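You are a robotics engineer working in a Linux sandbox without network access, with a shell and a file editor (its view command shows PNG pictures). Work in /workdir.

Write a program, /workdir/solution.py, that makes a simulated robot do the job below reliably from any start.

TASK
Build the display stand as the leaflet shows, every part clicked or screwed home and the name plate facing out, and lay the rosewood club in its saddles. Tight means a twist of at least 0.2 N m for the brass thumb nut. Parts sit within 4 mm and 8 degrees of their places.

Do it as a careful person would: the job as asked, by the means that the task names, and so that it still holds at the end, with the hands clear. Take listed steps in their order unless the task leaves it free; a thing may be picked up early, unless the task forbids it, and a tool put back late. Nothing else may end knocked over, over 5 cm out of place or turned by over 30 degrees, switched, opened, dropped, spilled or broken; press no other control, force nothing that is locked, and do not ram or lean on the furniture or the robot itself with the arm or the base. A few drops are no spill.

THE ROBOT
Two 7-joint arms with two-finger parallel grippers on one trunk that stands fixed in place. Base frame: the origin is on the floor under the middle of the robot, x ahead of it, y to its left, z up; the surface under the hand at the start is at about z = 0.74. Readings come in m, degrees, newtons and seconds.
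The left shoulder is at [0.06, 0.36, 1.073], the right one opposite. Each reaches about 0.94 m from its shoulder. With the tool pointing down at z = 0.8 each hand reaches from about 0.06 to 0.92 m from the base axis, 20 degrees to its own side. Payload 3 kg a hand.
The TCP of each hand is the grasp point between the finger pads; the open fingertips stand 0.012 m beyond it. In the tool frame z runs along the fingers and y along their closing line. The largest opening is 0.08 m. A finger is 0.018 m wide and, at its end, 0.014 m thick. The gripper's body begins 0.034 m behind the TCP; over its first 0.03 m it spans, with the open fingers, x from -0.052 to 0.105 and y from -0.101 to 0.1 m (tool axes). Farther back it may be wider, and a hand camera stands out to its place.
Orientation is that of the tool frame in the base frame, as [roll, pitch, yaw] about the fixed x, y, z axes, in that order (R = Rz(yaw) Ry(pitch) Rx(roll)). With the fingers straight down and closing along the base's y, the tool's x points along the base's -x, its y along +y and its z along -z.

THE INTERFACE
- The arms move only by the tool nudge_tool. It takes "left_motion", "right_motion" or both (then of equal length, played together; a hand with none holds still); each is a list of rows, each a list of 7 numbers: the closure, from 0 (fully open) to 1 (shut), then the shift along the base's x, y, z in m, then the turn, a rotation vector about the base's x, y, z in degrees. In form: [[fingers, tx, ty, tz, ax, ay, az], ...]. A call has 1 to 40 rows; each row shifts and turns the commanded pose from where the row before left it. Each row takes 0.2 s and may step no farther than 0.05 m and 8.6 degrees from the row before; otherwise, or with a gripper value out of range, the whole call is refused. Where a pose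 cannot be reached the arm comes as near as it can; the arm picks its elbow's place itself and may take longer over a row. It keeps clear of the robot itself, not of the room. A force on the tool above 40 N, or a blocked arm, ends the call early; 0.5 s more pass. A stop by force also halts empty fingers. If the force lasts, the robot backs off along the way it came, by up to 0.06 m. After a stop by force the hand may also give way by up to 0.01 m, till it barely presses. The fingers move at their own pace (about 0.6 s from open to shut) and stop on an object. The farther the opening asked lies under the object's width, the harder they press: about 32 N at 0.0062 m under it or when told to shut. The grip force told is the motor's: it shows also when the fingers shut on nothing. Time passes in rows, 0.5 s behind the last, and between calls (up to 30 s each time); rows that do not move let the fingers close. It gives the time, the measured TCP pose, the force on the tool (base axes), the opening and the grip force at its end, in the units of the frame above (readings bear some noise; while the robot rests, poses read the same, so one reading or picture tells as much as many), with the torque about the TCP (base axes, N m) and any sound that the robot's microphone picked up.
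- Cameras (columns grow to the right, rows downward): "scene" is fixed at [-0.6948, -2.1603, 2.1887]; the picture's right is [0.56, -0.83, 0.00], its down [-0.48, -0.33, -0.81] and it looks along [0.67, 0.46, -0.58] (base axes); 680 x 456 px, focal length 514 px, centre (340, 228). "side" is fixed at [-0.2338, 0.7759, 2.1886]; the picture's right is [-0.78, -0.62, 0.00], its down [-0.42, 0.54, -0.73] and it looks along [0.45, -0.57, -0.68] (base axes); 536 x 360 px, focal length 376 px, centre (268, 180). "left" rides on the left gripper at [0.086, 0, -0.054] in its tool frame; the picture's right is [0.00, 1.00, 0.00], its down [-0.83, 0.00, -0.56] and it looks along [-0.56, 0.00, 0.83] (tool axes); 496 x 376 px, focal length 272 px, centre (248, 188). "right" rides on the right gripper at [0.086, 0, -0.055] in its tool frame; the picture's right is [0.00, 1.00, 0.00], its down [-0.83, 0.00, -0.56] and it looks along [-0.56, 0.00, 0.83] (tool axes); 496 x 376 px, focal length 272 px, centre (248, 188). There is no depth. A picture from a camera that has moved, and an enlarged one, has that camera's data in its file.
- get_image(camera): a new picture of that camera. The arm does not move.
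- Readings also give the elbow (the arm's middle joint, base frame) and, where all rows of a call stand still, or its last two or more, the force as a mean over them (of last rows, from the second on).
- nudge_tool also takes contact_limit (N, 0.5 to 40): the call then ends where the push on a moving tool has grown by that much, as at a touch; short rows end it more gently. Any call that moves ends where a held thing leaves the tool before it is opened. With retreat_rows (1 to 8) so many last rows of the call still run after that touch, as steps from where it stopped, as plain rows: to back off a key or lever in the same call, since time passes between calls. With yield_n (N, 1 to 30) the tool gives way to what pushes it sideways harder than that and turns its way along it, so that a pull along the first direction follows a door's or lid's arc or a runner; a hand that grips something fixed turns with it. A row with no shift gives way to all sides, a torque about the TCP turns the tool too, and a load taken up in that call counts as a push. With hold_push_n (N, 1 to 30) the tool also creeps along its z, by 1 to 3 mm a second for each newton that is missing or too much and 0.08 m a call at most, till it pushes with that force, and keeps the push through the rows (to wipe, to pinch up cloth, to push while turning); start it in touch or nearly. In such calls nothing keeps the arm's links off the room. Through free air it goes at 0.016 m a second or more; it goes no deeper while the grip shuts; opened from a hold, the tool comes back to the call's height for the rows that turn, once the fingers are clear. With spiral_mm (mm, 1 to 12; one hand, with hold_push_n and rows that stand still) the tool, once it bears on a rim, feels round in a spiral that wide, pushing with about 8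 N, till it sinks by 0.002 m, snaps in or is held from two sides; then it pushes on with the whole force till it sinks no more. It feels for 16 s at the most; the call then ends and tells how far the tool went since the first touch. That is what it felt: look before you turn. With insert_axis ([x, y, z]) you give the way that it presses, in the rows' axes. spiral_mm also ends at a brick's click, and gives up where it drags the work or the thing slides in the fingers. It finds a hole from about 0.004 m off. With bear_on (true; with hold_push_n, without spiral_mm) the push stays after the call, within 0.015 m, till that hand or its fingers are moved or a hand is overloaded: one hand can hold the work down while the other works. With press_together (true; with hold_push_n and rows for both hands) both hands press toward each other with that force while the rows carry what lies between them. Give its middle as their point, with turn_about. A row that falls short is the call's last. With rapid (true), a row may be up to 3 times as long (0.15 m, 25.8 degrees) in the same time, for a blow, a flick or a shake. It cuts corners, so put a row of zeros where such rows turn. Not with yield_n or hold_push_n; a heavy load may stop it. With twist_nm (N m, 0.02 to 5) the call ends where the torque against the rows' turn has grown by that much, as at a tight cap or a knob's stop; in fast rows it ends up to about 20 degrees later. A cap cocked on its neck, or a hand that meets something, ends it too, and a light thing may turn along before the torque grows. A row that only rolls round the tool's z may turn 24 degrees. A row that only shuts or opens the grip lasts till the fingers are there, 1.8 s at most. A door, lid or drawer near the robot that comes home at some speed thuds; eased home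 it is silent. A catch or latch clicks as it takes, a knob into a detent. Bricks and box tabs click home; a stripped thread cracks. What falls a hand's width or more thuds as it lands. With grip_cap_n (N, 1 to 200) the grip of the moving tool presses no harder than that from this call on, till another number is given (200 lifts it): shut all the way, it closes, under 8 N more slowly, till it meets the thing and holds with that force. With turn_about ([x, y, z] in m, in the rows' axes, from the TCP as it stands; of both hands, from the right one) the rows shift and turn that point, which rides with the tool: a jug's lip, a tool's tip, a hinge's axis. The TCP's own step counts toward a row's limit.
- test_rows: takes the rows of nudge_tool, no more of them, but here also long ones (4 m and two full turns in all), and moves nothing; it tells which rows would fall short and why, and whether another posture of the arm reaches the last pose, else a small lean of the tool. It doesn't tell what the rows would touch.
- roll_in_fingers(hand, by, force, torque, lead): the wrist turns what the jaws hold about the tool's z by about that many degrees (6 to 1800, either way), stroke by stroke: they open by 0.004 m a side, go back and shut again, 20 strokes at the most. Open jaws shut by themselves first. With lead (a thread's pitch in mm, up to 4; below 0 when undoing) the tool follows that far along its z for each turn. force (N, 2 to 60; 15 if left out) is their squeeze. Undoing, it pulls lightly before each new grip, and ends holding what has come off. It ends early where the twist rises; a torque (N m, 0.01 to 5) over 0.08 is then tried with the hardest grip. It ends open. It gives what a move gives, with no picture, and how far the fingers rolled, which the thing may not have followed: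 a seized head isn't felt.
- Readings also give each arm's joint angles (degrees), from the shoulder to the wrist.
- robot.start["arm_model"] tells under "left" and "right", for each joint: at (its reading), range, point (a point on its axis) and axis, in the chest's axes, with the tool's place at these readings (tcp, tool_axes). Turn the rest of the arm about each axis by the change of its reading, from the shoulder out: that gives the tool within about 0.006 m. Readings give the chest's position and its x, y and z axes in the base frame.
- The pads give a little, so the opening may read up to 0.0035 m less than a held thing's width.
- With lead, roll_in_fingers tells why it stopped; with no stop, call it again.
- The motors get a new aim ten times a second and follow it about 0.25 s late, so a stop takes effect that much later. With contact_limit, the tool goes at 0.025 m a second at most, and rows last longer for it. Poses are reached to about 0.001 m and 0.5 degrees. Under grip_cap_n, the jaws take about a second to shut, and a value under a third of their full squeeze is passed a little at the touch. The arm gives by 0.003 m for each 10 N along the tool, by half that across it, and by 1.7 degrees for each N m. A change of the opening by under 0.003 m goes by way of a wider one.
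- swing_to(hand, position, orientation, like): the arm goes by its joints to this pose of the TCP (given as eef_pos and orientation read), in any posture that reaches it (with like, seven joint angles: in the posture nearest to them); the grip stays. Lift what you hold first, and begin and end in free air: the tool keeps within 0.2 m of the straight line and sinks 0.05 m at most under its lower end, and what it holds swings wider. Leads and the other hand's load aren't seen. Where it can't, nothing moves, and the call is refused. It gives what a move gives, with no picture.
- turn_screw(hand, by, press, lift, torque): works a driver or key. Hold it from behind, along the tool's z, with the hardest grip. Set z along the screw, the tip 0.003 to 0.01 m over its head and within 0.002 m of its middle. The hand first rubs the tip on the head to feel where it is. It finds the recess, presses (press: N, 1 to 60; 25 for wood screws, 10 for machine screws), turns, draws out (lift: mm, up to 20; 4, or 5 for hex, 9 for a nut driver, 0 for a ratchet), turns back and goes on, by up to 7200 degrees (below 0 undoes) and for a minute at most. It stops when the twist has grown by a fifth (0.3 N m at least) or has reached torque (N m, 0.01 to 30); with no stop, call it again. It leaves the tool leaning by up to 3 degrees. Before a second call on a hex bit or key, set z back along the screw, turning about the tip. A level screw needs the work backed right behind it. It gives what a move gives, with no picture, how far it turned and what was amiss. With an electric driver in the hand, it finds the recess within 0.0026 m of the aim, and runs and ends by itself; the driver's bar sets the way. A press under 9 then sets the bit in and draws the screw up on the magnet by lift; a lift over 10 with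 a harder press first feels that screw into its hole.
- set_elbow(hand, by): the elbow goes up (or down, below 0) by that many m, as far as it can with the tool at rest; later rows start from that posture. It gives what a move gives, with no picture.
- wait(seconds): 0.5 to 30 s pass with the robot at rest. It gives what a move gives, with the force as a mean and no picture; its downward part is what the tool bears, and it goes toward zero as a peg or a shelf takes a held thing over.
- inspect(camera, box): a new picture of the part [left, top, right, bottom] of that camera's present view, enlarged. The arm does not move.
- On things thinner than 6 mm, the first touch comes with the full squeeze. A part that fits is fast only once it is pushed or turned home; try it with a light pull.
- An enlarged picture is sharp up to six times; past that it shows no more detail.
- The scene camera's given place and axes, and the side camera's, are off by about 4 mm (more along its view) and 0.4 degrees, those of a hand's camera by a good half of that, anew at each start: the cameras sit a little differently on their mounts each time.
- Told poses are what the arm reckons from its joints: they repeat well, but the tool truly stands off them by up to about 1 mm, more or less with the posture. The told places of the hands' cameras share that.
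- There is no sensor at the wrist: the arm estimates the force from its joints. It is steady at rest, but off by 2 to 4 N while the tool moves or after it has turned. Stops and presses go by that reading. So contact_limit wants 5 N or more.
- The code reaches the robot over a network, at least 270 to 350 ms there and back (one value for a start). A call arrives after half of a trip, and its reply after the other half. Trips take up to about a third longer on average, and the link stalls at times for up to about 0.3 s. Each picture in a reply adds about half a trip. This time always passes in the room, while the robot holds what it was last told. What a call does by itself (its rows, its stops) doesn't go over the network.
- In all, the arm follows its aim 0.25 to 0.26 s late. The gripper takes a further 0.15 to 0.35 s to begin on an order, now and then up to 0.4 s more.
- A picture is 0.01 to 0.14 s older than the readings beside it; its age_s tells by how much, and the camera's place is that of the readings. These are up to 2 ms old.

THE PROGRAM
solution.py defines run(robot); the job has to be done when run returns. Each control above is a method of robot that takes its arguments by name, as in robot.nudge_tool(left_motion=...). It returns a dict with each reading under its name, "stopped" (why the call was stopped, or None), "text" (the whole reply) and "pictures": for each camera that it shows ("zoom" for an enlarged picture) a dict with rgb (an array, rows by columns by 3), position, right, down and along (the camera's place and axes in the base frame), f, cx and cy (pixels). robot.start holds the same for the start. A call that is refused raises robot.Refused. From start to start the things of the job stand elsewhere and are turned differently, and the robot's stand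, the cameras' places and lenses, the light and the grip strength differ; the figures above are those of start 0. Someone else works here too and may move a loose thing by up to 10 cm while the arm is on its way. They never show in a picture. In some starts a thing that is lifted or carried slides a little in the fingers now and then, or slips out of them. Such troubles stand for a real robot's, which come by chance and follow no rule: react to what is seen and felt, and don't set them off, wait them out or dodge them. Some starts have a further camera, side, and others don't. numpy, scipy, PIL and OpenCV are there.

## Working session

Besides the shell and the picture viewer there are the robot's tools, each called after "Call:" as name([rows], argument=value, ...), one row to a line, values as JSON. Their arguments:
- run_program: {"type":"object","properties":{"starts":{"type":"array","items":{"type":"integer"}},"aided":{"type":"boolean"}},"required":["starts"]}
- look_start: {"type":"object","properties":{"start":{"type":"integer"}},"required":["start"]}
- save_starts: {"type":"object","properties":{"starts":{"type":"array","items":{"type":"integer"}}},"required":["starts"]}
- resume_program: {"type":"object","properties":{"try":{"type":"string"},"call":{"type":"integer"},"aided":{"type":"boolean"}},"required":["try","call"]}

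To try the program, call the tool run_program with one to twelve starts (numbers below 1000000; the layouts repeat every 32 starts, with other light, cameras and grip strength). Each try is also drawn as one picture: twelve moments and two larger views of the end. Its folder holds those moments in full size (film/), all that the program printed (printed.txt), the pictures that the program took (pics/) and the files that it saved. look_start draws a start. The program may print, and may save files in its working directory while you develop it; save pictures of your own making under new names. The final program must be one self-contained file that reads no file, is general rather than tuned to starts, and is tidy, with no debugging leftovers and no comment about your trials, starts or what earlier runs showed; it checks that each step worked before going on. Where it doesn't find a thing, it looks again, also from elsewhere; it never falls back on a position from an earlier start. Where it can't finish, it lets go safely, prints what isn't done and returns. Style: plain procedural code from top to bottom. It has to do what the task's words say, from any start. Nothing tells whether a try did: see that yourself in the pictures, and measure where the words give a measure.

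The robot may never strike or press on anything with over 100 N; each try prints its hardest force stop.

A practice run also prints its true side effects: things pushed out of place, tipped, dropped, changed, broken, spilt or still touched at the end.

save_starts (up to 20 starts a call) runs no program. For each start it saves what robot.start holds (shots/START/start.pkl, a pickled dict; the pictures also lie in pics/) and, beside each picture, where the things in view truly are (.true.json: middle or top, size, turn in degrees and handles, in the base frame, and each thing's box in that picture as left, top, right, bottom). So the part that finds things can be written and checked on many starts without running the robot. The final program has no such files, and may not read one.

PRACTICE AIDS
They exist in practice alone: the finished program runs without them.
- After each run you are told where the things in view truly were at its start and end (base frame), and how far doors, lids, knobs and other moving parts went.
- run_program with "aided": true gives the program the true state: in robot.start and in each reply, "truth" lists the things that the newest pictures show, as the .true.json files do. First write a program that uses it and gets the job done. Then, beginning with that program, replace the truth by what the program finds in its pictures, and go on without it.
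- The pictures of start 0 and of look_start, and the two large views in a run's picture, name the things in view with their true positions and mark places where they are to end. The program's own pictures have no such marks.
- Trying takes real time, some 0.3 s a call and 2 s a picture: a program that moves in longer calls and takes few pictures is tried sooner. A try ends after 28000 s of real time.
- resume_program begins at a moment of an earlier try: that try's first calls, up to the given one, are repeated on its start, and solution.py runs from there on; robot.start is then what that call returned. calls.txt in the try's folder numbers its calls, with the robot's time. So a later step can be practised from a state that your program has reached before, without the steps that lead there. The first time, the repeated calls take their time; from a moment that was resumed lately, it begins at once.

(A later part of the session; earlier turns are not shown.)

```bash
cd /workdir && cat src/a_frames.py src/b_shapes.py
```

```text
"""Builds the display stand in the order of its leaflet and lays the club in its saddles.

Both hand cameras survey the table. Each part is then looked at closely, picked up (and passed to the other
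hand by way of the table if one arm can't reach both of its places), sighted over its seat, pushed or screwed
home, and checked. Lengths are in m and angles in degrees, but the parts' shapes are given in mm.
"""
import itertools

import cv2
import numpy as np
from scipy.interpolate import CubicSpline
from scipy.spatial.transform import Rotation

MM = 0.001
UP = np.array([0.0, 0.0, 1.0])
HANDS = ('left', 'right')
SIDE = {'left': 1, 'right': -1}

cell = {}  # the robot, its last readings and all that is known about the table


# ---------------------------------------------------------------- frames

def frame(position=(0, 0, 0), rotation=np.eye(3)):
    pose = np.eye(4)
    pose[:3, :3], pose[:3, 3] = rotation, position
    return pose


def turn(axes, degrees):
    return Rotation.from_euler(axes, degrees, degrees=True).as_matrix()


def inverse(pose):
    return np.linalg.inv(pose)


def carry_points(pose, points):
    return np.asarray(points) @ pose[:3, :3].T + pose[:3, 3]


def shifted(pose, offset):
    return frame(pose[:3, 3] + offset, pose[:3, :3])


def unit(vectors):
    return vectors / (np.linalg.norm(vectors, axis=-1, keepdims=True) + 1e-12)


def heading(vector):
    return np.degrees(np.arctan2(vector[1], vector[0]))


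def wrap(degrees, period=360):
    return (degrees + period / 2) % period - period / 2


def lean(pose):
    return np.degrees(np.arccos(np.clip(pose[2, 2], -1, 1)))


def apart(pose, other):
    return np.linalg.norm(pose[:3, 3] - other[:3, 3])


def turn_between(pose, other):
    return Rotation.from_matrix(other[:3, :3] @ pose[:3, :3].T).as_rotvec(degrees=True)
# ---------------------------------------------------------------- shapes
# An edge point is a row of: place, tangent, the normals of its two faces, radius of its rounding.
# A solid is a row of: centre, half sizes, radius of its upright corners, radius added all round.

def line(start, end, face_a, face_b, rounding=0.0, spacing=1.5):
    start, end = np.array(start, float), np.array(end, float)
    length = np.linalg.norm(end - start)
    count = int(np.clip(length / spacing, 3, 14 + length / 12))
    share = 0.5 + (np.arange(count) - (count - 1) / 2) / count * (1 - min(0.25, 1.5 / length))
    rest = np.r_[unit(end - start), face_a, face_b, rounding * MM]
    return np.c_[(start + share[:, None] * (end - start)) * MM, np.tile(rest, (count, 1))]


def rim(x, y, z, width, depth, up=1, side=1, rounding=0.0):
    """A level rectangle between a face that looks up or down and walls that look outward (side 1) or hide (0)."""
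    corners = [(x + a * (width / 2 - rounding), y + b * (depth / 2 - rounding), z - up * rounding)
               for a, b in ((-1, -1), (1, -1), (1, 1), (-1, 1))]
    walls = [(0, -side, 0), (side, 0, 0), (0, side, 0), (-side, 0, 0)]
    return np.vstack([line(corners[i], corners[(i + 1) % 4], (0, 0, up), walls[i], rounding) for i in range(4)])


def posts(x, y, low, high, width, depth, rounding=0.0):
    """The four upright edges of a block; with a rounding of half its width, the outline of a cylinder."""
    spots = [(a, b, x + a * (width / 2 - rounding), y + b * (depth / 2 - rounding)) for a in (-1, 1) for b in (-1, 1)]
    return np.vstack([line((u, v, low), (u, v, high), (a, 0, 0), (0, b, 0), rounding) for a, b, u, v in spots])


def ring(x, y, z, radius, up=1, side=1):
    angles = np.linspace(0, 2 * np.pi, int(16 + 2.4 * radius), endpoint=False)
    cos, sin, nil = np.cos(angles), np.sin(angles), np.zeros_like(angles)
    places = np.c_[x + radius * cos, y + radius * sin, z + nil] * MM
    return np.c_[places, -sin, cos, nil, nil, nil, up + nil, side * cos, side * sin, nil, nil]


def cylinder(low, high, radius):
    return [ring(0, 0, high, radius), ring(0, 0, low, radius, -1),
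            posts(0, 0, low, high, 2 * radius, 2 * radius, radius)]


def tube(places, tangents, radii):
    """The outline of a round body, from points on its spine."""
    level = unit(np.cross(tangents, UP))
    upper = np.cross(level, tangents)
    return np.vstack([np.c_[places * MM, tangents, a * level, b * upper, radii * MM] for a in (-1, 1) for b in (-1, 1)])


def ball(x, y, z, radius):
    angles = np.linspace(0, np.pi, 24, endpoint=False)
    return tube(np.tile([x, y, z], (24, 1)), np.c_[np.cos(angles), np.sin(angles), 0 * angles], np.full(24, radius))


def block(x, y, low, high, width, depth, corner=0.0):
    return np.array([x, y, (low + high) / 2, width / 2, depth / 2, (high - low) / 2, corner, 0]) * MM


def drum(x, y, low, high, radius):
    return block(x, y, low, high, 2 * radius, 2 * radius, radius)


def bead(x, y, z, radius):
    return np.array([x, y, z, 0, 0, 0, 0, radius]) * MM


def distance_to(solids, points):
    """The signed distance from each point to the nearest of the solids."""
    x, y, z = (np.abs(points[..., None, i] - solids[:, i]) - solids[:, 3 + i] for i in range(3))
    x, y = x + solids[:, 6], y + solids[:, 6]
    across = np.hypot(np.maximum(x, 0), np.maximum(y, 0)) + np.minimum(np.maximum(x, y), 0) - solids[:, 6]
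    outside = np.hypot(np.maximum(across, 0), np.maximum(z, 0))
    return (outside + np.minimum(np.maximum(across, z), 0) - solids[:, 7]).min(-1)


def spots(xs, ys, zs):
    return np.array(list(itertools.product(xs, ys, zs)), float) * MM


def round_spots(radius, z):
    return ring(0, 0, z, radius)[::3, :3]


def skin(low, high, spacing):
    """Points all over the faces of a box."""
    points = spots(*(np.linspace(a, b, int(np.ceil((b - a) / spacing)) + 1) for a, b in zip(low, high)))
    return points[((points == points.min(0)) | (points == points.max(0))).any(1)]


def shape(edges, solids, stuff, marks, period, **facts):
    """marks are points that show the colour of its stuff; period is the least turn that leaves it the same.

    Further facts: floors are the heights above the table at which it may stand; widths tell how thick it is for each
    yaw of the hand; handles are where it is held when upright, and waists and cheeks where it is held as it lies;
    steady is the lean from which it falls back on its foot; rolls are the turns about its length with which a long
    part may come to rest; a lathe part is round; one that clicks does so when home.
    """
    solids = np.array(solids)
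    extent = solids[:, 3:6] + solids[:, 7:]
    bounds = np.array([(solids[:, :3] - extent).min(0), (solids[:, :3] + extent).max(0)])
    return dict(dict(floors=(0, 4), steady=0, lathe=False, clicks=False, cheeks=[]), edges=np.vstack(edges),
                solids=solids, bounds=bounds, stuff=stuff, marks=marks, period=period, **facts)


def plinth_shape():
    edges = [rim(0, 0, 0, 458, 128), rim(0, 0, -24, 470, 140, -1), rim(0, -44, 0, 111.2, 7.2, 1, 0),
             rim(-175, 12, 0, 12.8, 18.8, 1, 0), rim(175, 12, 0, 20.8, 28.8, 1, 0)]
    solids = [block(0, 0, -24, 0, 458, 128), block(0, 0, -24, -12, 470, 140)]
    for side in (-1, 1):
        edges += [ring(110 * side, -42, 0, 4.4, 1, 0), ring(85 * side, 12, 24.2, 2.95),
                  posts(85 * side, 12, 1, 16, 8, 8, 4)]
        solids += [drum(85 * side, 12, 0, 24, 3.7)]
    return shape(edges, solids, 'walnut', spots((-210, -140, 140, 210), (-50, 0, 50), (0,)), 360, floors=(24,))


def leaflet_shape():
    edges = [line((-210, -96, 3), (210, -96, 3), (0, -0.9, 0.45), UP)]
    edges += [line((x, -96, 3), (x, 38, 265), (0, -0.9, 0.45), UP) for x in (-210, 210)]
    edges += [line((x, -86, 1), (x, 0, 1), UP, UP) for x in (-210, 210)]
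    solids = [block(0, 0.255 * (z + 12), z, z + 12, 418, 192 - 0.51 * (z + 12)) for z in range(0, 264, 12)]
    marks = np.vstack([spots(range(-200, 201, 25), (y,), (z,)) for y, z in ((-93, 9), (-86, 22))])
    return shape(edges, solids, 'paper', marks, 360, floors=(0,))


def tray_shape(width, depth, edges, fittings):
    walls = [block(a * (width - 4) / 2, 0, 0, 12.5, 4, depth) for a in (-1, 1)]
    walls += [block(0, a * (depth - 4) / 2, 0, 12.5, width, 4) for a in (-1, 1)]
    return shape([rim(0, 0, 12, width, depth), rim(0, 0, 0, width, depth, -1)] + edges,
                 [block(0, 0, 0, 4, width, depth)] + walls + fittings,
                 'plastic', spots((-70, 0, 70), (-145, -80, -20, 40, 90, 148), (4,)), 360, floors=(0,))


def brass_tray_shape():
    sockets = (-3, -135), (52, -122)
    fittings = [drum(52, y, 0, 18, 3) for y in (124, 62, 0, -60)] + [drum(x, y, 0, 15, 9) for x, y in sockets]
    fittings += [block(-42, y, 0, 11, 64, 8) for y in (-41, 89)]
    return tray_shape(180, 330, [ring(x, y, 15, r) for x, y in sockets for r in (4.6, 9)], fittings)


def pillar_tray_shape():
    fittings = [(-45, 116, 32, 39), (42, 116, 40, 49), (0, -115, 130, 20)]
    return tray_shape(170, 320, [rim(x, y, 16, width, depth) for x, y, width, depth in fittings],
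                      [block(x, y, 0, 16, width, depth) for x, y, width, depth in fittings])


def panel_shape():
    edges = [rim(0, 0, 8, 230, 52), rim(0, 0, 0, 230, 52, -1), ring(0, 0, 8, 18.5, 1, 0),
             ring(-85, 0, 8, 4.4, 1, 0), ring(85, 0, 8, 4.4, 1, 0)]
    marks = spots((-105, -60, -35, 35, 60, 105), (-12, 12), (8,))
    return shape(edges, [block(0, 0, 0, 8, 230, 52)], 'red leather', marks, 180, floors=(0, 11), steady=20,
                 widths={0: 52}, handles=[(x, 0, 13.5) for x in (0, 35, -35)],
                 waists=[(x, 0, 4) for x in (0, 35, -35, 70, -70)], rolls=np.arange(-45, 46, 22.5))


def washer_shape():
    edges = cylinder(0, 8, 18) + [ring(0, 0, 9, 5, 1, 0), ring(0, 0, 0, 5, -1, 0)]
    return shape(edges, [drum(0, 0, 0, 8, 18), drum(0, 0, 0, 8.8, 6)], 'silver', round_spots(11, 8.7), 0, lathe=True,
                 steady=40, widths={0: 36}, handles=[(0, 0, 12.7)], waists=[(0, 0, 4)])


def nut_shape():
    edges = cylinder(0.25, 13.25, 13.5) + [ring(0, 0, 0, 4.05, -1, 0)]
    return shape(edges, [drum(0, 0, 0, 13, 13.3), drum(0, 0, 13, 16, 6)], 'brass', round_spots(8, 16), 0, lathe=True,
                 steady=40, widths={0: 27}, handles=[(0, 0, 14)], waists=[(0, 0, 6.5)])


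def token_shape():
    digits = [(-7.9, 1.35, -0.8, 1.35), (-7.9, 1.35, -8.5, -4.7), (-7, -8.9, -2.5, -8.9), (0.3, -9, 8.4, -9),
              (8.4, -9, 8.4, -6.2), (1.8, 1.2, 6.5, 1.3), (8.2, -0.8, 8.1, -2.8), (7.6, -3.8, 4.8, -6.1),
              (4.2, -2.6, 0.8, -6)]
    edges = cylinder(1, 21, 18) + [ring(0, 0, 22, 17), ring(0, 0, 0, 17, -1, 0)]
    edges += [line((a, b, 22), (c, d, 22), UP, UP, spacing=0.9) for a, b, c, d in digits]
    return shape(edges, [drum(0, 0, 1, 21, 18), drum(0, 0, 0, 22, 17)], 'pale wood', round_spots(15, 22), 360,
                 lathe=True, steady=30, widths=dict.fromkeys(range(0, 360, 20), 36), handles=[(0, 0, 21.5)],
                 waists=[(0, 0, 11)])


def plate_shape():
    field = [(-52, -3, 15), (52, -3, 15), (52, -3, 37), (-52, -3, 37)]
    edges = [rim(0, 0, 40, 110, 6), posts(0, 0, 1, 40, 110, 6), rim(0, 0, 0, 110, 6, -1)]
    edges += [line(field[i - 1], field[i], (0, -1, 0), (0, -1, 0), spacing=4) for i in range(4)]
    return shape(edges, [block(0, 0, 0, 40, 110, 6)], 'brass', spots(range(-50, 51, 10), (0,), (40,)), 360,
                 widths={0: 6, 180: 6}, handles=[(x, 0, z) for z in (34, 43) for x in (0, -35, 35)],
                 waists=[(x, 0, 20) for x in (0, -25, 25, -47, 47)], rolls=np.arange(0, 360, 22.5))


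def concho_shape():
    edges = cylinder(10, 18.75, 14) + [ring(0, 0, 24, 4.65), posts(0, 0, 1, 9, 8, 8, 4), ring(0, 0, 1, 4, -1),
                                       ring(0, 0, 0, 3, -1, 0)]
    solids = [drum(0, 0, 0, 10, 3.6), drum(0, 0, 10, 18.75, 14), drum(0, 0, 18, 21, 9.5), bead(0, 0, 23, 4.2)]
    return shape(edges, solids, 'turquoise', round_spots(1.5, 27), 0, lathe=True, clicks=True, steady=40,
                 widths={0: 28}, handles=[(0, 0, 24)], waists=[(0, 0, 14.4)])


def pillar_shape(width, depth, tenon_width, tenon_depth):
    edges = [rim(0, 0, 74, tenon_width - 2.4, tenon_depth - 2.4), rim(0, 0, 73, tenon_width, tenon_depth),
             posts(0, 0, 67, 73, tenon_width, tenon_depth), rim(0, 0, 66.5, tenon_width, tenon_depth, 1, 0),
             rim(0, 0, 66.5, width, depth, 1, 1, 2), posts(0, 0, 14, 64, width, depth, 2),
             rim(0, 0, 11.5, width, depth, -1, 1, 2), posts(0, 0, 1, 11.5, tenon_width, tenon_depth),
             rim(0, 0, 0.5, tenon_width, tenon_depth, -1)]
    solids = [block(0, 0, 12, 66, width - 0.6, depth - 0.6, 2), block(0, 0, 0, 73, tenon_width, tenon_depth)]
    marks = np.vstack([spots((-width / 2, width / 2), (0,), (25, 50)), spots((0,), (-depth / 2, depth / 2), (25, 50))])
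    return shape(edges, solids, 'walnut', marks, 180, clicks=True, widths={0: depth, 90: width},
                 handles=[(0, 0, 55), (0, 0, 64)], waists=[(0, 0, z) for z in (39, 57, 21)])


def saddle_shape(width, depth, mortise_width, mortise_depth):
    edges = [rim(0, 0, 10, width, depth, 0), posts(0, 0, 0, 10, width, depth), rim(0, 0, 0, width, depth, -1),
             rim(0, 0, 14, width, depth, 1, 1, 1), rim(0, 0, 0, mortise_width, mortise_depth, -1, 0)]
    solids = [block(0, 0, 0, 13.5, width - 0.6, depth - 0.6)]
    for y in (3.5 - depth / 2, depth / 2 - 3.5):
        edges += [rim(0, y, 25, width, 7, 1, 1, 2), posts(0, y, 15, 23, width, 7, 2)]
        solids += [block(0, y, 13, 24.4, width - 0.6, 6.4)]
    marks = spots((-width / 4, width / 4), (-depth / 5, 0, depth / 5), (14,))
    widths = {0: depth, 90: width} if depth < 70 else {90: width}
    return shape(edges, solids, 'tan leather', marks, 180, clicks=True, steady=30, widths=widths,
                 handles=[(0, 0, 13), (0, 0, 17)], waists=[(0, y * depth, z) for y in (-0.3, 0.3, 0) for z in (7, 12)],
                 cheeks=[(0, y, 20) for y in (3.5 - depth / 2, depth / 2 - 3.5)])


def club_shape():
    knots = np.array([[-238, 9, 13, 11.7], [-200, 9.2, 13.2, 10.7], [-150, 9.6, 13.4, 10.9], [-75, 11, 13.9, 11.6],
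                      [0, 14.1, 14.5, 12.5], [60, 17.6, 15.2, 13.8], [110, 21.6, 16, 15.5], [150, 23, 18.1, 18.8],
                      [185, 23.1, 21.2, 22], [210, 20.3, 25.7, 22.5]])
    spline, stations = CubicSpline(knots[:, 0], knots), np.linspace(-238, 205, 45)
    spine = spline(stations)
    edges = [tube(spine[:, :3], unit(spline(stations, 1)[:, :3]), spine[:, 3]), ball(217.5, -12.6, 34.3, 33.1)]
    solids = [bead(*point) for point in spine] + [bead(217.5, -12.6, 34.3, 33.1)]
    marks = (spine[:, :3] + spine[:, 3:] * UP)[::3] * MM
    return shape(edges, solids, 'rosewood', marks, 360, floors=(0, 92), steady=20, widths={0: 33, 180: 33},
                 handles=[(85, 19.6, 16)], waists=[(85, 19.6, 16)], rolls=[*range(-45, 46, 15), *range(-177, -116, 15)])


SHAPES = {
    'plinth': plinth_shape(), 'leaflet': leaflet_shape(),
    'brass tray': brass_tray_shape(), 'pillar tray': pillar_tray_shape(),
    'panel': panel_shape(), 'washer': washer_shape(), 'nut': nut_shape(), 'token': token_shape(),
    'plate': plate_shape(), 'concho': concho_shape(), 'club': club_shape(),
    'slim pillar': pillar_shape(24, 30, 12, 18), 'stout pillar': pillar_shape(32, 40, 20, 28),
    'small saddle': saddle_shape(30, 58, 12.8, 18.8), 'large saddle': saddle_shape(56, 96, 20.8, 28.8),
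}

# The range of each stuff's colour: red less green and green less blue, as shares of their sum, and brightness.
COLOURS = {
    'table top': ((0.0, 0.17), (0.06, 0.22), (80, 255)),
    'walnut': ((0.05, 0.30), (0.0, 0.18), (25, 170)),
    'paper': ((-0.03, 0.07), (-0.04, 0.035), (110, 255)),
    'plastic': ((-0.04, 0.06), (-0.06, 0.05), (30, 170)),
    'rosewood': ((0.08, 0.40), (-0.02, 0.12), (30, 170)),
    'red leather': ((0.22, 0.55), (-0.03, 0.12), (40, 190)),
    'brass': ((0.01, 0.25), (0.08, 0.28), (60, 240)),
    'silver': ((-0.02, 0.13), (-0.05, 0.05), (80, 255)),
    'pale wood': ((0.01, 0.20), (0.03, 0.15), (70, 245)),
    'turquoise': ((-0.22, -0.03), (-0.04, 0.08), (80, 245)),
    'tan leather': ((0.06, 0.26), (0.08, 0.20), (70, 220)),
}

# The leaflet's steps: the part, where its foot ends up (mm from the middle of the plinth's top, x to the right
# and y to the back), and how far above that it first meets its stud, hole or tenon.
STEPS = [
    ('panel', (0, 12, 0), 24.5),
    ('washer', (85, 12, 8), 16.5), ('washer', (-85, 12, 8), 16.5),
    ('nut', (85, 12, 17), 8.7), ('nut', (-85, 12, 17), 8.7),
    ('token', (0, 12, 0), 8),
    ('plate', (0, -44, -12), 12),
    ('concho', (110, -42, -10), 10), ('concho', (-110, -42, -10), 10),
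    ('slim pillar', (-175, 12, -11.5), 11.5), ('stout pillar', (175, 12, -11.5), 11.5),
    ('small saddle', (-175, 12, 55), 7.5), ('large saddle', (175, 12, 55), 7.5),
    ('club', (-23.5, 8.5, 68), 11),
]


def make_thing(kind, pose):
    """Later marks: a held part has its hand, its width there and its pose in that hand; a fast one can't be lifted."""
    return dict(kind=kind, model=SHAPES[kind], pose=pose, fast=False)


def things_of(kind):
    return [thing for thing in cell['things'] if thing['kind'] == kind]


def others_than(*things):
    return [other for other in cell['things'] if not any(other is thing for thing in things)]


def corners(thing, margin=0.0):
    low, high = thing['model']['bounds']
    return carry_points(thing['pose'], list(itertools.product(*zip(low - margin, high + margin))))


def middle(thing):
    return corners(thing).mean(0)


def span(model):
    return np.ptp(model['bounds'], axis=0).max()


def body_points(model, spacing=6):
    points = spots(*(np.linspace(a, b, int((b - a) / spacing) + 2) for a, b in model['bounds'].T / MM))
    return points[distance_to(model['solids'], points) < 0.001]


def at_rest(model, rotation):
    """The pose in which the shape, so turned, has its middle over the origin and its lowest point at height 0."""
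    solids, upward = model['solids'], rotation[2]
    reach = (np.abs(upward) * (solids[:, 3:6] - solids[:, 6:7] * (1, 1, 0))).sum(1)
    reach += solids[:, 6] * np.hypot(*upward[:2]) + solids[:, 7]
    return frame((*-(rotation @ model['bounds'].mean(0))[:2], (reach - solids[:, :3] @ upward).max()), rotation)


def distance_from(things, points, limit=0.03):
    """The signed distance from each point to the nearest of the things, or the limit if that is less."""
    nearest = np.full(len(points), limit)
    for thing in things:
        local, (low, high) = carry_points(inverse(thing['pose']), points), thing['model']['bounds']
        near = np.all((local > low - limit) & (local < high + limit), axis=1)
        if near.any():
            nearest[near] = np.minimum(nearest[near], distance_to(thing['model']['solids'], local[near]))
    return nearest
```

```bash
cd /workdir && cat src/e_finding.py
```

```text
# ---------------------------------------------------------------- finding things on the table

def make_chart(views, low, high, cell_size):
    """A top view of the table between two corners, whose layers are worked out when they are first needed."""
    xs, ys = (np.arange(low[axis], high[axis], cell_size) for axis in (0, 1))
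    grid, parts = np.stack(np.meshgrid(xs, ys), -1), []
    points = np.dstack([grid, np.full(grid.shape[:2], cell['table'] + 0.02)])
    for view in views:
        rays = view['pose'][:3, 3] - points
        distance = np.linalg.norm(rays, axis=-1)
        rows, columns = np.nonzero(in_view(view, project(view, points), -30) & (rays[..., 2] > 0.45 * distance))
        if len(rows) > 50:
            window = slice(rows.min(), rows.max() + 1), slice(columns.min(), columns.max() + 1)
            blur = 0.35 * cell_size * view['f'] / np.median(distance[window])
            if blur > 1.5:
                view = dict(view, image=cv2.GaussianBlur(view['image'], (0, 0), blur))
            parts.append((view, window, (rays[..., 2] / distance ** 3)[window].astype(np.float32)))
    return dict(parts=parts, size=cell_size, grid=grid, layers={}, sheets={})


def seen_on_plane(chart, height):
    """For each view: its window of the chart, what it shows of a level plane there, and how well it shows it."""
    for view, window, weight in chart['parts']:
        lens = np.array([[view['f'], 0, view['centre'][0] - 0.5], [0, view['f'], view['centre'][1] - 0.5], [0, 0, 1]])
        plane = np.c_[np.eye(3, 2) * chart['size'], np.r_[chart['grid'][window][0, 0], height] - view['pose'][:3, 3]]
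        warp = dict(M=lens @ view['pose'][:3, :3].T @ plane, dsize=weight.shape[::-1], flags=cv2.WARP_INVERSE_MAP | 1)
        clear = cv2.erode(cv2.warpPerspective(view['clear'].astype(np.float32), **warp), np.ones((3, 3)))
        yield window, cv2.warpPerspective(view['image'], **warp), weight * (clear > 0.99)


def layer(chart, level):
    """The plane so many cells above the table, over all views: its colours, and the cosine and sine of twice the
    angle of its edges."""
    if level not in chart['layers']:
        sums, channels = np.zeros((*chart['grid'].shape[:2], 6), np.float32), np.ones((1, 3), np.float32)
        for window, top, weight in seen_on_plane(chart, cell['table'] + level * chart['size']):
            dx, dy = cv2.Sobel(top, -1, 1, 0, scale=1 / 8), cv2.Sobel(top, -1, 0, 1, scale=1 / 8)
            cos, sin = cv2.transform(dy * dy - dx * dx, channels), cv2.transform(-2 * dx * dy, channels)
            norm = cv2.magnitude(cos, sin) + 0.16 * cv2.transform(top, channels) + 9
            sums[window] += np.dstack([top, cos / norm, sin / norm, np.ones_like(norm)]) * weight[..., None]
        chart['layers'][level] = (sums[..., :5] / (sums[..., 5:] + 1e-3)).astype(np.float16)
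    return chart['layers'][level].astype(np.float32)


def evidence(chart, level, sought):
    """For each cell, from -64 to 64, how well it shows a stuff, or an edge that runs at so many times 15 degrees."""
    plane = layer(chart, level)
    if sought in COLOURS:
        return -64 * np.minimum(tint_error(plane[..., :3], sought), 1)
    return 64 * (plane[..., 3] * np.cos(sought * np.pi / 6) + plane[..., 4] * np.sin(sought * np.pi / 6))


def match_pattern(chart, points, sought, pad):
    """For each cell, the mean evidence for a pattern of points laid there."""
    cells, sheets = np.round(points / chart['size']).astype(int), chart['sheets']
    rows, columns = chart['grid'].shape[:2]
    common = (cells[:, 2] == cells[:, 2, None]).mean(1) > (0.05 if rows * columns > 20000 else 0)
    pattern = {(*place, what) for place, what, use in zip(cells.tolist(), sought, common) if use}
    score = np.zeros((rows, columns), np.int16)
    for x, y, level, what in pattern:
        if (level, what, pad) not in sheets:
            sheets[level, what, pad] = np.pad(evidence(chart, level, what).astype(np.int8), pad)
        score += sheets[level, what, pad][pad + y:pad + y + rows, pad + x:pad + x + columns]
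    return score / np.float32(64 * len(pattern))


def peaks(chart, merit, count, radius):
    """The highest cells of a map over the chart that lie at least so many cells apart."""
    merit = merit.copy()
    for _ in range(count):
        peak = np.unravel_index(merit.argmax(), merit.shape)
        yield peak
        merit[np.linalg.norm(chart['grid'] - chart['grid'][peak], axis=-1) < radius * chart['size']] = -np.inf


def candidates(chart, model, count, rest, floors, colour=0.5):
    """The likeliest poses, with their scores, of a shape that lies as at rest, with any yaw, on one of the floors."""
    places, tangents = outline(model, rest, 10 * UP)
    length = span(model) / chart['size']
    step, pad = min(12, np.degrees((3 if colour else 4.5) / length)), int(length) + 2
    options = [frame(floor * MM * UP, turn('z', yaw)) @ rest for floor in floors
               for yaw in np.arange(0, 360 if lean(rest) % 180 else model['period'] or 1, step)]
    best, choice = np.full(chart['grid'].shape[:2], -1, np.float32), np.zeros(chart['grid'].shape[:2], int)
    for number, pose in enumerate(options):
        ways = np.round(heading(pose[:3, :3] @ tangents.T) / 15).astype(int) % 12
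        score = match_pattern(chart, carry_points(pose, places), ways.tolist(), pad)
        if colour:
            stuffs = itertools.repeat(model['stuff'])
            score += colour * match_pattern(chart, carry_points(pose, model['marks']), stuffs, pad)
        choice[score > best] = number
        best = np.maximum(best, score)
    return [(shifted(options[choice[peak]], np.r_[chart['grid'][peak], cell['table']]), float(best[peak]))
            for peak in peaks(chart, best, count, 6)]


def find_table_top(views):
    """The outline of the table: the largest patch of its wood, less the darker shelf and sides that show below."""
    chart = make_chart(views, (0.1, -1), (1.3, 1), 0.004)
    colours = layer(chart, 0)[..., :3]
    wood = cv2.morphologyEx((tint_error(colours, 'table top') < 0.2).astype(np.uint8), cv2.MORPH_OPEN, np.ones((4, 4)))
    _, patches, sizes, _ = cv2.connectedComponentsWithStats(cv2.dilate(wood, np.ones((9, 9))))
    around = patches == 1 + sizes[1:, cv2.CC_STAT_AREA].argmax()
    places, slopes = chart['grid'][around], np.dstack(np.gradient(colours[..., 1])[::-1])[around]
    top = places[wood[around] > 0]
    for side, fringe in (0, 0.13), (90, 0.07), (-90, 0.07):
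        borders = []
        for inward in turn('z', side + np.arange(-5, 5.1, 0.5)[:, None])[:, :2, 0]:
            depths = (places @ inward).min() + np.arange(0, fringe, 0.004)
            steps = np.histogram(places @ inward, depths + 1e-4, weights=slopes @ inward)[0]
            borders.append((steps.max(), inward, depths[steps.argmax() + 1]))
        _, inward, depth = max(borders, key=lambda border: border[0])
        top = top[top @ inward > depth]
    return cv2.convexHull(top.astype(np.float32))


def from_table_edge(place):
    return cv2.pointPolygonTest(cell['table top'], (float(place[0]), float(place[1])), True)


def nudges_for(model):
    """Further poses to begin a fit from: shifted ones for an angular shape, turned ones for a lettered round one."""
    if model['lathe']:
        return [frame(rotation=turn('z', spin)) for spin in range(30, model['period'], 30)]
    offsets = [(5, 0, 0), (0, 6, 0)] + [(18, 0, 0)] * int(span(model) > 0.4)
    return [frame(np.array(offset) * way * MM) for offset in offsets for way in (1, -1)]


def spin_doubt(model):
    return np.degrees(0.006 / span(model)) if model['period'] else 0.01


def lettering(plate, views, others):
    """How well the best view of the plate's front shows letters in their lines, and none on the strip below them."""
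    heights = np.array([3, 6, 9, 18, 26, 28, 30, 32])
    face = carry_points(plate['pose'], spots(range(-44, 45, 2), (-3,), heights))
    best, score = 0, 0.02
    for view in views:
        free, ray = in_sight(view, face, others).reshape(45, 8), unit(view['pose'][:3, 3] - face.mean(0))
        quality = -ray @ plate['pose'][:3, 1] * free.mean()
        if quality > max(best, 0.05):
            grey = sample(view['image'], project(view, face).reshape(45, 8, 2)).mean(2)
            contrast, free = np.minimum(np.abs(np.diff(np.log(grey + 5), axis=0)), 0.2), free[1:] & free[:-1]
            lines, strip = (contrast[free & rows].sum() / ((free & rows).sum() + 10)
                            for rows in (heights > 12, heights < 12))
            best, score = quality, lines - strip
    return score


def as_it_reads(plate, views):
    """Of the four poses that give the plate the same outline, the one that its lettering shows."""
    centre = frame(plate['model']['bounds'].mean(0))
    poses = [plate['pose'] @ centre @ frame(rotation=turn('zx', angles)) @ inverse(centre)
             for angles in itertools.product((0, 180), repeat=2)]
    cell['letters'] = [round(float(lettering(dict(plate, pose=pose), views, cell['things'])), 3) for pose in poses]  # DEV
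    return max(poses, key=lambda pose: lettering(dict(plate, pose=pose), views, cell['things']))


def floors_at(place, others, radius):
    """The heights above the table, in mm, of the surfaces round a place; the widest ones come first."""
    across = np.linspace(-radius, radius, 7)
    columns = spots(across, across, np.arange(0.5, 100)) + (*place[:2], cell['table'])
    filled = distance_from(others, columns, 0.002).reshape(49, 100) < 0
    heights, counts = np.unique((filled * np.arange(1, 101)).max(1), return_counts=True)
    return heights[np.argsort(-counts)]


def set_on_floor(thing):
    """Puts an upright thing at just the height of the table or of a tray's floor, if it is near that."""
    in_tray = floors_at(middle(thing), [other for other in others_than(thing) if 'tray' in other['kind']], 0)[0] > 0
    floor = cell['table'] + thing['model']['floors'][-1 if in_tray else 0] * MM
    if abs(thing['pose'][2, 3] - floor) < 0.0035:
        thing['pose'][2, 3] = floor


def appraise(thing, views, others):
    """Fits a likely upright thing to the nearest of the views, and rates how well it shows in them."""
    model, probes = thing['model'], np.vstack([middle(thing), corners(thing)])
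    views = sorted((view for view in views if in_view(view, project(view, probes)).sum() > 1),
                   key=lambda view: np.linalg.norm(view['pose'][:3, 3] - probes[0]))[:5 if span(model) < 0.1 else 8]
    doubt, nudges = (4, 4, 2, 0.01, 0.01, spin_doubt(model)), [] if model['lathe'] else nudges_for(model)
    thing['pose'], share = fit(thing, views, others, doubt, (4, 2.5, 1.5), nudges)
    return share - 0.3 * colour_error(thing, views, others)


def overlaps(thing, others, share):
    """Whether over this share of a thing would lie within or under the others; trays only count among themselves."""
    inner = carry_points(thing['pose'], body_points(thing['model']))
    rivals = [other for other in others if ('tray' in other['kind']) == ('tray' in thing['kind'])]
    return any(np.mean(distance_from(rivals, inner + rise * UP) < -0.001) > share for rise in (0, 0.007))


def upright_things(chart, views, kind, count):
    """Things of a kind that may stand upright on the table, each with its rating."""
    model, rated = SHAPES[kind], []
    for pose, score in candidates(dict(chart, sheets={}), model, count, frame(), model['floors']):
        for flip in (0, 180) if model['period'] == 360 else (0,):
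            thing = make_thing(kind, pose @ frame(rotation=turn('z', flip)))
            if kind != 'leaflet':
                rated.append((appraise(thing, views, cell['things']) + 0.3 * score, thing))
            elif thing['pose'][0, 1] > 0.5:  # it is set up to be read, so it faces the robot
                rated.append((appraise(thing, views, cell['things']) + score - 0.5, thing))
            thing['note'] = (round(score, 2), round(rated[-1][0], 2) if rated else 0, cell.get('seen'))  # DEV
    cell['rated'] = cell.get('rated', []) + rated  # DEV
    return [(rating, thing) for rating, thing in rated if from_table_edge(middle(thing)) > -0.01]


def cell_size_for(kind):
    return 0.004 if span(SHAPES[kind]) > 0.15 else 0.002


def table_chart(views, cell_size):
    outline_points = cell['table top'][:, 0]
    return make_chart(views, outline_points.min(0) - 0.02, outline_points.max(0) + 0.02, cell_size)


def search(views, wanted):
    """Looks all over the table for the kinds listed, large ones first, and takes in the things that it finds."""
    found = []
    for size in 0.004, 0.002:
        kinds = [kind for kind in dict.fromkeys(wanted) if cell_size_for(kind) == size]
        chart = table_chart(views, size) if kinds else None
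        rated = [entry for kind in kinds for entry in upright_things(chart, views, kind, 5 + 2 * wanted.count(kind))]
        for rating, thing in sorted(rated, key=lambda entry: -entry[0]):
            lacking = wanted.count(thing['kind']) > sum(other['kind'] == thing['kind'] for other in found)
            if rating > 0.4 and lacking and not overlaps(thing, cell['things'], 0.12):
                found.append(thing)
                cell['things'].append(thing)
    return found


def leanings(model):
    """Rotations that, with any yaw after them, give all the ways in which a shape may come to lie."""
    if model['lathe']:
        return [turn('x', roll) for roll in range(0, 181, 15)]
    if span(model) < 0.1:
        tipped = itertools.product(range(0, 180, 30), np.arange(22.5, 180, 22.5))
        return [turn('zx', angles) for angles in [(0, 0), (0, 180), *tipped]]
    pitches = np.degrees(np.arange(-2, 3) * 0.012 / span(model))
    return [turn('xy', angles) for angles in itertools.product(model['rolls'], pitches)]


def may_lie(part):
    """Whether the part, so posed, neither floats nor lies in the table or in the place of a known thing."""
    gaps = distance_from(cell['things'], carry_points(part['pose'], body_points(part['model'])))
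    height = part['pose'][2, 3] - at_rest(part['model'], part['pose'][:3, :3])[2, 3] - cell['table']
    is_known = np.mean(gaps < 0.001) > 0.8 or overlaps(part, cell['things'], 0.45)
    return height > -0.003 - 0.008 * span(part['model']) and min(height, gaps.min()) < 0.009 and not is_known


def refined(kind, pose, views):
    """Fits a part that may lean to close views; gives its merit, the share of its edges that show, and the part."""
    part, others, model = make_thing(kind, pose), cell['things'], SHAPES[kind]
    tilt, spin = np.degrees(0.006 / span(model)), spin_doubt(model)
    part['pose'], _ = fit(part, views, others, (4, 4, 4, 8, tilt, spin), (4, 3, 2))
    part['pose'], share = fit(part, views, others, (2, 2, 2, 4, tilt / 2, spin), (2.5, 1.5, 1, 0.7),
                              nudges_for(model) if model['lathe'] else ())
    count = edge_count(part, views, others)
    if count < 25 * len(views) or not may_lie(part):
        share = 0
    return (share - 0.3) * count, share, part


def without_known_edges(view):
    """The view with a band along each edge of the known things masked out."""
    clear = view['clear'].astype(np.uint8)
    for thing in cell['things']:
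        places, tangents = visible_edges(thing, view, others_than(thing))
        for place, tangent in zip(carry_points(thing['pose'], places), tangents @ thing['pose'][:3, :3].T):
            start, end = project(view, [place - 0.006 * tangent, place + 0.006 * tangent]).astype(int).tolist()
            cv2.line(clear, start, end, 0, int(0.003 * view['f'] / np.linalg.norm(place - view['pose'][:3, 3])) + 1)
    return dict(view, clear=clear > 0)


def lay_level(part):
    """Takes a long part to lie flat on the table if it all but does; from afar, heights show less well than that."""
    level = frame((*middle(part)[:2], cell['table']), turn('z', heading(part['pose'][:3, 0])))
    level = level @ at_rest(part['model'], np.eye(3))
    if np.abs(corners(part) - corners(dict(part, pose=level))).max() < 0.007:
        part['pose'] = level


def recognise(kind, views, place, guess=None):
    """The part of this kind that close views show near a place, however it lies; None if they show none."""
    model, fits = SHAPES[kind], [] if guess is None else [refined(kind, guess, views)]
    if all(share < 0.6 for _, share, _ in fits):
        half = span(model) * 0.6 + 0.03
        chart = make_chart(map(without_known_edges, views), place[:2] - half, place[:2] + half, cell_size_for(kind))
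        floors = {*model['floors'], *floors_at(place, cell['things'], 25)[:3]}
        rough = [entry for rotation in leanings(model) for floor in floors
                 for entry in candidates(chart, model, 2, at_rest(model, rotation), [floor], colour=0)]
        possible = (pose for pose, _ in sorted(rough, key=lambda entry: -entry[1]) if may_lie(make_thing(kind, pose)))
        fits += [refined(kind, pose, views) for pose in itertools.islice(possible, 48)]
    merit, share, part = max(fits, key=lambda entry: entry[0], default=(0, 0, None))
    if kind == 'plate' and share > 0.45:
        part = refined(kind, as_it_reads(part, views), views)[2]
        print('      letters', cell['letters'])  # DEV
    if kind == 'club' and share > 0.45:
        lay_level(part)
    cell['fits'] = fits  # DEV
    if part: note('recognise', make_thing(kind, part['pose'] if guess is None else guess), part['pose'], share, merit, views)  # DEV
    return part if share > 0.45 else None


def come_or_gone():
    """The parts, loose or mounted, that are known to have come to their places or left them since the first survey."""
    mounted = [make_thing(kind, cell['stand']['pose'] @ frame(np.array(foot) * MM)) for kind, foot, _ in cell['done']]
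    then, now = cell['at first'], mounted + cell['things']
    return [thing for things, others in ((then, now), (now, then)) for thing in things
            if 'widths' in thing['model'] and all(apart(thing['pose'], other['pose']) > 0.006 for other in others)]


def difference(old, new, known):
    """A view that shows where two views from the same stop differ; where the known things are, it counts for less."""
    pixels = np.dstack(np.indices(new['clear'].shape)[::-1]) + 0.5
    rays = np.dstack([(pixels - new['centre']) / new['f'], np.ones(new['clear'].shape)])
    before = sample(old['image'], project(old, carry_points(new['pose'], 0.3 * rays)))
    before, after = (np.log(image + 15) for image in (before, new['image']))
    before += np.median(after - before)
    excess = np.maximum(cv2.erode(before, np.ones((3, 3))) - after, after - cv2.dilate(before, np.ones((3, 3))))
    weight = np.ones(new['clear'].shape, np.float32)
    for thing in known:
        hull = cv2.convexHull(project(new, corners(thing, 0.005)).clip(-5000, 5000).astype(np.int32))
        cv2.fillConvexPoly(weight, hull, 0.15)
    return dict(new, image=np.dstack([weight * np.clip(excess.max(2) - 0.03, 0, 0.15)] * 3))


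def changed_places(views, count):
    """The places at which these views differ the most from those of the first survey; broad shadows count for less."""
    known, change = come_or_gone(), 0
    pairs = [(old, new) for old in cell['overview'] for new in views if old['stop'] is new['stop']]
    chart = table_chart([difference(old, new, known) for old, new in pairs], 0.002)
    for level in 2, 7, 12, 17, 22:
        fine, broad = (cv2.GaussianBlur(layer(chart, level)[..., 0], (0, 0), blur) for blur in (5, 15))
        change = np.maximum(change, fine - 0.8 * broad)
    top = cv2.fillConvexPoly(0 * change, ((cell['table top'] - chart['grid'][0, 0]) / 0.002).astype(np.int32), 1)
    change *= cv2.erode(top, np.ones((11, 11)))
    cell['fresh'] = change  # DEV
    return [np.r_[chart['grid'][peak], cell['table']] for peak in peaks(chart, change, count, 20)]
```

```bash
cd /workdir && cat src/g_looking.py src/c_arms.py
```

```text
# ---------------------------------------------------------------- getting about, and looking

FIXTURES = ['plinth', 'leaflet', 'brass tray', 'pillar tray']
NEAR_ROWS = (0.42, -22), (0.56, -15)
FURTHER_ROWS = (0.36, -10), (0.66, 10)


def park(hand):
    """Takes an arm out of the other's way, and brings its elbow back on top."""
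    rest = tool_pose((0.36, 0.6 * SIDE[hand], 1.02), 0)
    if apart(tool(hand), rest) > 0.02:
        move(hand, *route(hand, tool(hand), rest), pace=0.049, settle=0)
    if np.abs(reading(hand, 'joint angles')[[2, 4]]).max() > 25 or apart(tool(hand), rest) > 0.02:
        try:
            command('swing_to', hand=hand, position=rest[:3, 3].tolist(), orientation=[180, 0, 180],
                    like=[-39, -15, 0, 140, 0, 55, -39])
        except cell['robot'].Refused:
            print('    refused swing')  # DEV
            move(hand, rest)


def travel(hand, goal):
    """Takes the empty hand to above the goal."""
    park(other_hand(hand))
    return move(hand, *route(hand, tool(hand), goal))


def lookouts(rows):
    """The hands and poses from which the table is surveyed, for rows of x and pitch."""
    return [(hand, tool_pose((x, y * SIDE[hand], cell['table'] + 0.23), 0, pitch)) for hand in HANDS
            for number, (x, pitch) in enumerate(rows) for y in (0.54, 0.32, 0.1)[::1 - 2 * (number % 2)]]


def tour(stops):
    views = []
    for stop in stops:
        ask_gap(stop[0], WIDEST)
        travel(*stop)
        views.append(dict(take_view(stop[0]), stop=stop))
    return views


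def find_plinth(views):
    """Finds the table's outline and the plinth in the views, or else in further ones; tells whether it has."""
    for rows in ((0.62, 0),), ((0.5, -5), (0.62, -15)), None:
        cell['table top'] = find_table_top(views)
        if search(views, ['plinth']):
            cell['stand'] = things_of('plinth')[0]
            return True
        if rows:
            views += tour(lookouts(rows))
    return False


def survey():
    """Sets up both cameras and finds all things of the job; tells whether the plinth was among them."""
    for hand in HANDS:
        park(hand)
    cell['overview'] = views = []
    for hand in HANDS:
        stops = [stop for stop in lookouts(NEAR_ROWS) if stop[0] == hand]
        for _, pose in stops[1:4]:
            travel(hand, pose)
            if calibrate(hand) > 0.8:
                break
        views += tour(stops)
    if not find_plinth(views):
        return False
    lacking = FIXTURES[1:] + [kind for kind, _, _ in STEPS]
    for rows in [(min(cell['stand']['pose'][0, 3] + 0.11, 0.76), -5)], FURTHER_ROWS:
        if lacking:
            views += tour(lookouts(rows)[::-1])
            cell['table top'] = find_table_top(views)
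            for thing in search(views, lacking):
                lacking.remove(thing['kind'])
    heights = [thing['pose'][2, 3] - np.array(thing['model']['floors']) * MM for thing in cell['things']]
    cell['table'] += np.median([min(options - cell['table'], key=abs) for options in heights])
    for thing in cell['things']:
        set_on_floor(thing)
    cell['at first'] = [dict(thing) for thing in cell['things']]
    report()  # DEV
    return True


def survey_again():
    """Goes round the lookouts once more, and takes note where a large thing has been moved; gives the views."""
    views = tour(sorted((view['stop'] for view in cell['overview']), key=lambda stop: stop[0]))
    for kind in FIXTURES + ['club']:
        known = [thing for thing in things_of(kind) if 'held' not in thing]
        rest, cell['things'] = cell['things'], others_than(*known)
        found = search(views, [kind]) if known or kind in FIXTURES else []
        cell['things'] = rest + found * (not known)
        for thing, fresh in zip(known, found):
            print('    again', kind, (fresh['pose'] - thing['pose'])[:3, 3] * 1e3, fresh['note'][:2])  # DEV
            if kind == 'plinth' and thing['pose'][:3, 0] @ fresh['pose'][:3, 0] < 0:
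                fresh['pose'] = fresh['pose'] @ frame(rotation=turn('z', 180))
            if apart(thing['pose'], fresh['pose']) > 0.004 or abs(turn_between(thing['pose'], fresh['pose'])[2]) > 1:
                thing['pose'] = fresh['pose']
                set_on_floor(thing)
    return views


def examine(kind, place, guess=None):
    """Looks at a place from three sides, and takes in a part of this kind that lies there; gives it or None."""
    model, views = SHAPES[kind], []
    place = np.r_[place[:2], cell['table'] + floors_at(place, cell['things'], 0)[0] * MM + 0.01]
    hand, poses = vantage_poses(place, span(model))
    for pose in poses:
        ask_gap(hand, WIDEST)
        travel(hand, pose)
        around = place + FOOTPRINT * (span(model) * 0.6 + 0.025) * (1, 1, 0.4)
        views.append(take_view(hand, around))
        if kind == 'club' and guess is not None:
            ends = carry_points(guess, model['solids'][[0, -1], :3])
            views += [take_view(hand, end + 0.05 * FOOTPRINT) for end in ends]
    part = recognise(kind, views, place, guess) if views else None
    print('! examine', kind, place[:2], part and (part['pose'][:3, 3], round(lean(part['pose']))))  # DEV
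    if part:
        part['examined'] = True
        cell['things'].append(part)
    return part


def look_for(kind):
    """Surveys the table for a part that has gone astray, and examines the likely places; tells whether it is found."""
    views = survey_again()
    changed, seen = changed_places(views, 20), []
    for more in None, FURTHER_ROWS:
        views += tour(lookouts(more)) if more else []
        rated = upright_things(table_chart(views, cell_size_for(kind)), views, kind, 8)
        rated = sorted((entry for entry in rated if may_lie(entry[1])), key=lambda entry: -entry[0])
        likely = [middle(thing) for rating, thing in rated if rating > 0.6]
        for place in likely + changed + [middle(thing) for _, thing in rated[:4]]:
            if all(np.linalg.norm((place - other)[:2]) > 0.015 for other in seen):
                seen.append(place)
                if examine(kind, place):
                    return True
    return False


def find_again(part, place, guess=None):
    """Gives up what is known of a part's pose and looks for it, first at this place."""
    cell['things'] = others_than(part)
    found = examine(part['kind'], place, guess)
    if not found:
        look_for(part['kind'])
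    return found


def still_there(hand, part):
    """Takes a close picture of a part at rest and corrects its pose; tells whether it is in the picture."""
    model, views = part['model'], [take_view(hand, corners(part, 0.012))]
    doubt, nudges = (4, 4, 0.3, 0.01, 0.01, spin_doubt(model)), nudges_for(model)
    if lean(part['pose']) > 1 or part['kind'] == 'club':
        doubt, nudges = (1, 1, 1, 0.5, 0.5, spin_doubt(model) / 4), []
    pose, share = fit(part, views, others_than(part), doubt, (5, 3, 1.5, 1), nudges)
    note('look', part, pose, share, share, views)  # DEV
    if share > 0.45:
        part['pose'] = pose
    return share > (0.2 if 'faint' in part else 0.45)


def sight_stand(views, least=0.3):
    """Corrects the pose of the stand; tells whether at least this share of its edges is in the pictures."""
    stand = cell['stand']
    if edge_count(stand, views, others_than(stand)) < 150:
        return True
    level = frame((*stand['pose'][:2, 3], cell['table'] + 0.024), turn('z', heading(stand['pose'][:3, 0])))
    doubt, reaches = (5, 5, 0.7, 0.2, 0.2, 1.5), (7, 4, 2.5, 1.5, 1)
    pose, share = fit(dict(stand, pose=level), views, others_than(stand), doubt, reaches)
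    note('stand', stand, pose, share, share, views)  # DEV
    if share > 0.3:
        stand['pose'] = pose
    return share > least


def sight_held(part, view, hidden_behind=()):
    """Corrects the pose of a held part, which may have slid down or swung in the fingers; tells whether it shows."""
    grasp, others, spin = tool(part['hand']), others_than(part) + list(hidden_behind), spin_doubt(part['model'])
    if part['kind'] == 'club':  # so near the camera that it fills the picture
        return True
    pose, share = fit(part, [view], others, (2, 2, 0.7, 1, 1, min(spin, 1)), (4, 2.5, 1.5, 1, 0.7))
    depths = np.arange(0, room_to_slide(part, inverse(part['held'])) + 0.002, 0.003)
    slides = [inverse(part['pose']) @ shifted(grasp, -depth * UP) @ frame(rotation=turn('y', swing)) @ part['held']
              for depth, swing in itertools.product(depths, (0, -6, 6, -12, 12))]
    slid, better = fit(part, [view], others, (2, 2, 2, 3, 3, min(spin, 3)), (3, 2, 1.2, 0.7), slides * (share < 0.7))
    if better > share + 0.12:
        print('      SLID', part['kind'], round(share, 2), round(better, 2))  # DEV
        pose, share = slid, better
    note('held', part, pose, share, share, [view])  # DEV
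    if share > 0.45:
        part['pose'], part['held'] = pose, inverse(grasp) @ pose
    return share > 0.45
# ---------------------------------------------------------------- the arms

FINGERS_DOWN = np.diag([-1.0, 1.0, -1.0])
WIDEST = 0.08
WRIST_MIDDLE = -45


def tool_pose(position, yaw, pitch=0.0, roll=0.0):
    """Fingers down; at yaw 0 the camera is on the robot's side, and a pitch tips the fingers away from it."""
    tilt = Rotation.from_rotvec([roll, -pitch, 0], degrees=True).as_matrix()
    return frame(position, turn('z', yaw) @ tilt @ FINGERS_DOWN)


def yaw_at(hand, pose, wrist):
    return heading(pose[:3, 3] - cell['shoulder'][hand]) + wrist * SIDE[hand]


def tool_angles(hand, pose, wrist=WRIST_MIDDLE):
    """Yaw, pitch and roll, with the yaw counted within the turn that keeps the last joint nearest to wrist."""
    rotation = pose[:3, :3] @ FINGERS_DOWN
    yaw = heading((rotation[0, 0] + rotation[1, 1], rotation[1, 0] - rotation[0, 1]))
    roll, pitch, _ = Rotation.from_matrix(turn('z', -yaw) @ rotation).as_rotvec(degrees=True)
    expected = yaw_at(hand, pose, wrist)
    return np.array([expected + wrap(yaw - expected), -pitch, roll])


def reading(hand, name):
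    return np.array(cell['reading'][f'{hand}_{name}'])


def tool(hand):
    return frame(reading(hand, 'eef_pos'), turn('xyz', reading(hand, 'orientation')))


def finger_gap(hand):
    return float(reading(hand, 'finger_gap'))


def closure(hand):
    return float(1 - cell['opening'][hand] / WIDEST)


def command(name, **arguments):
    cell['reading'] = reply = getattr(cell['robot'], name)(**arguments)
    trace(name, arguments, reply)  # DEV
    cell['clicks'] += any(line.startswith('heard') and 'snap' in line for line in reply['text'].splitlines())
    for thing in cell['things']:
        if 'held' in thing:
            thing['pose'] = tool(thing['hand']) @ thing['held']
    return reply


def rows_through(hand, goals, pace, turn_pace=8):
    rows, last = [], tool(hand)
    start = np.r_[last[:3, 3], tool_angles(hand, last, reading(hand, 'joint angles')[6])]
    for goal in goals:
        change = np.r_[goal[:3, 3], tool_angles(hand, goal)] - start
        count = int(max(np.linalg.norm(change[:3]) / pace, np.abs(change[3:]).sum() / turn_pace)) + 1
        for step in range(1, count + 1):
            between = start + change * step / count
            pose = tool_pose(between[:3], *between[3:])
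            rows.append([closure(hand), *(pose[:3, 3] - last[:3, 3]), *turn_between(last, pose)])
            last = pose
        start = start + change
    return np.array(rows).tolist()


def still_rows(hand, count):
    return [[closure(hand), 0, 0, 0, 0, 0, 0]] * count


def nudge(hand, rows, **options):
    return command('nudge_tool', **{f'{hand}_motion': rows}, **options)


def move(hand, *goals, pace=0.04, settle=2, **options):
    """Takes the tool through the goals in straight lines; tells whether it came to the last of them."""
    rows = rows_through(hand, goals, pace) + still_rows(hand, settle)
    for first in range(0, len(rows), 40):
        if nudge(hand, rows[first:first + 40], **options)['stopped']:
            return False
    return apart(tool(hand), goals[-1]) < 0.004 and np.linalg.norm(turn_between(tool(hand), goals[-1])) < 3


def can_follow(hand, goals):
    for pace in (0.05, 0.08, 0.12, 0.2, 0.4):
        rows = rows_through(hand, goals, pace, 250 * pace)
        if len(rows) <= 40:
            text = cell['robot'].test_rows(**{f'{hand}_motion': rows})['text']  # DEV
            if 'every row is in reach' not in text: print('    test', hand, len(rows), text[:260])  # DEV
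            return 'every row is in reach' in text  # DEV
            return 'every row is in reach' in cell['robot'].test_rows(**{f'{hand}_motion': rows})['text']
    return False


def ask_gap(hand, gap):
    """Sets the opening that the next rows will ask for."""
    cell['opening'][hand] = min(gap, WIDEST)


def set_gap(hand, gap):
    ask_gap(hand, gap)
    nudge(hand, still_rows(hand, 1))
    return finger_gap(hand)


def reach_margin(hand, pose):
    """How far, in m, the wrist is from the nearer bound of the shell that it can move in."""
    along, shoulder = pose[:3, 2], cell['shoulder'][hand]
    flange = pose[:3, 3] - 0.207 * along
    inward = shoulder - flange
    stretch = np.linalg.norm(flange + 0.088 * unit(inward - along * (inward @ along)) - shoulder)
    return min(0.712 - stretch, stretch - 0.228)


def arm_ease(hand, pose):
    """1 where the arm takes the pose with ease, 0 at its limits."""
    wrist = abs(tool_angles(hand, pose)[0] - yaw_at(hand, pose, WRIST_MIDDLE))
    camera = np.linalg.norm((carry_points(pose, (0.105, 0, -0.09)) - cell['shoulder'][hand])[:2])
    return min(reach_margin(hand, pose) / 0.025, (160 - wrist) / 25, (camera - 0.19) / 0.04, 1 - wrist / 3000)
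```

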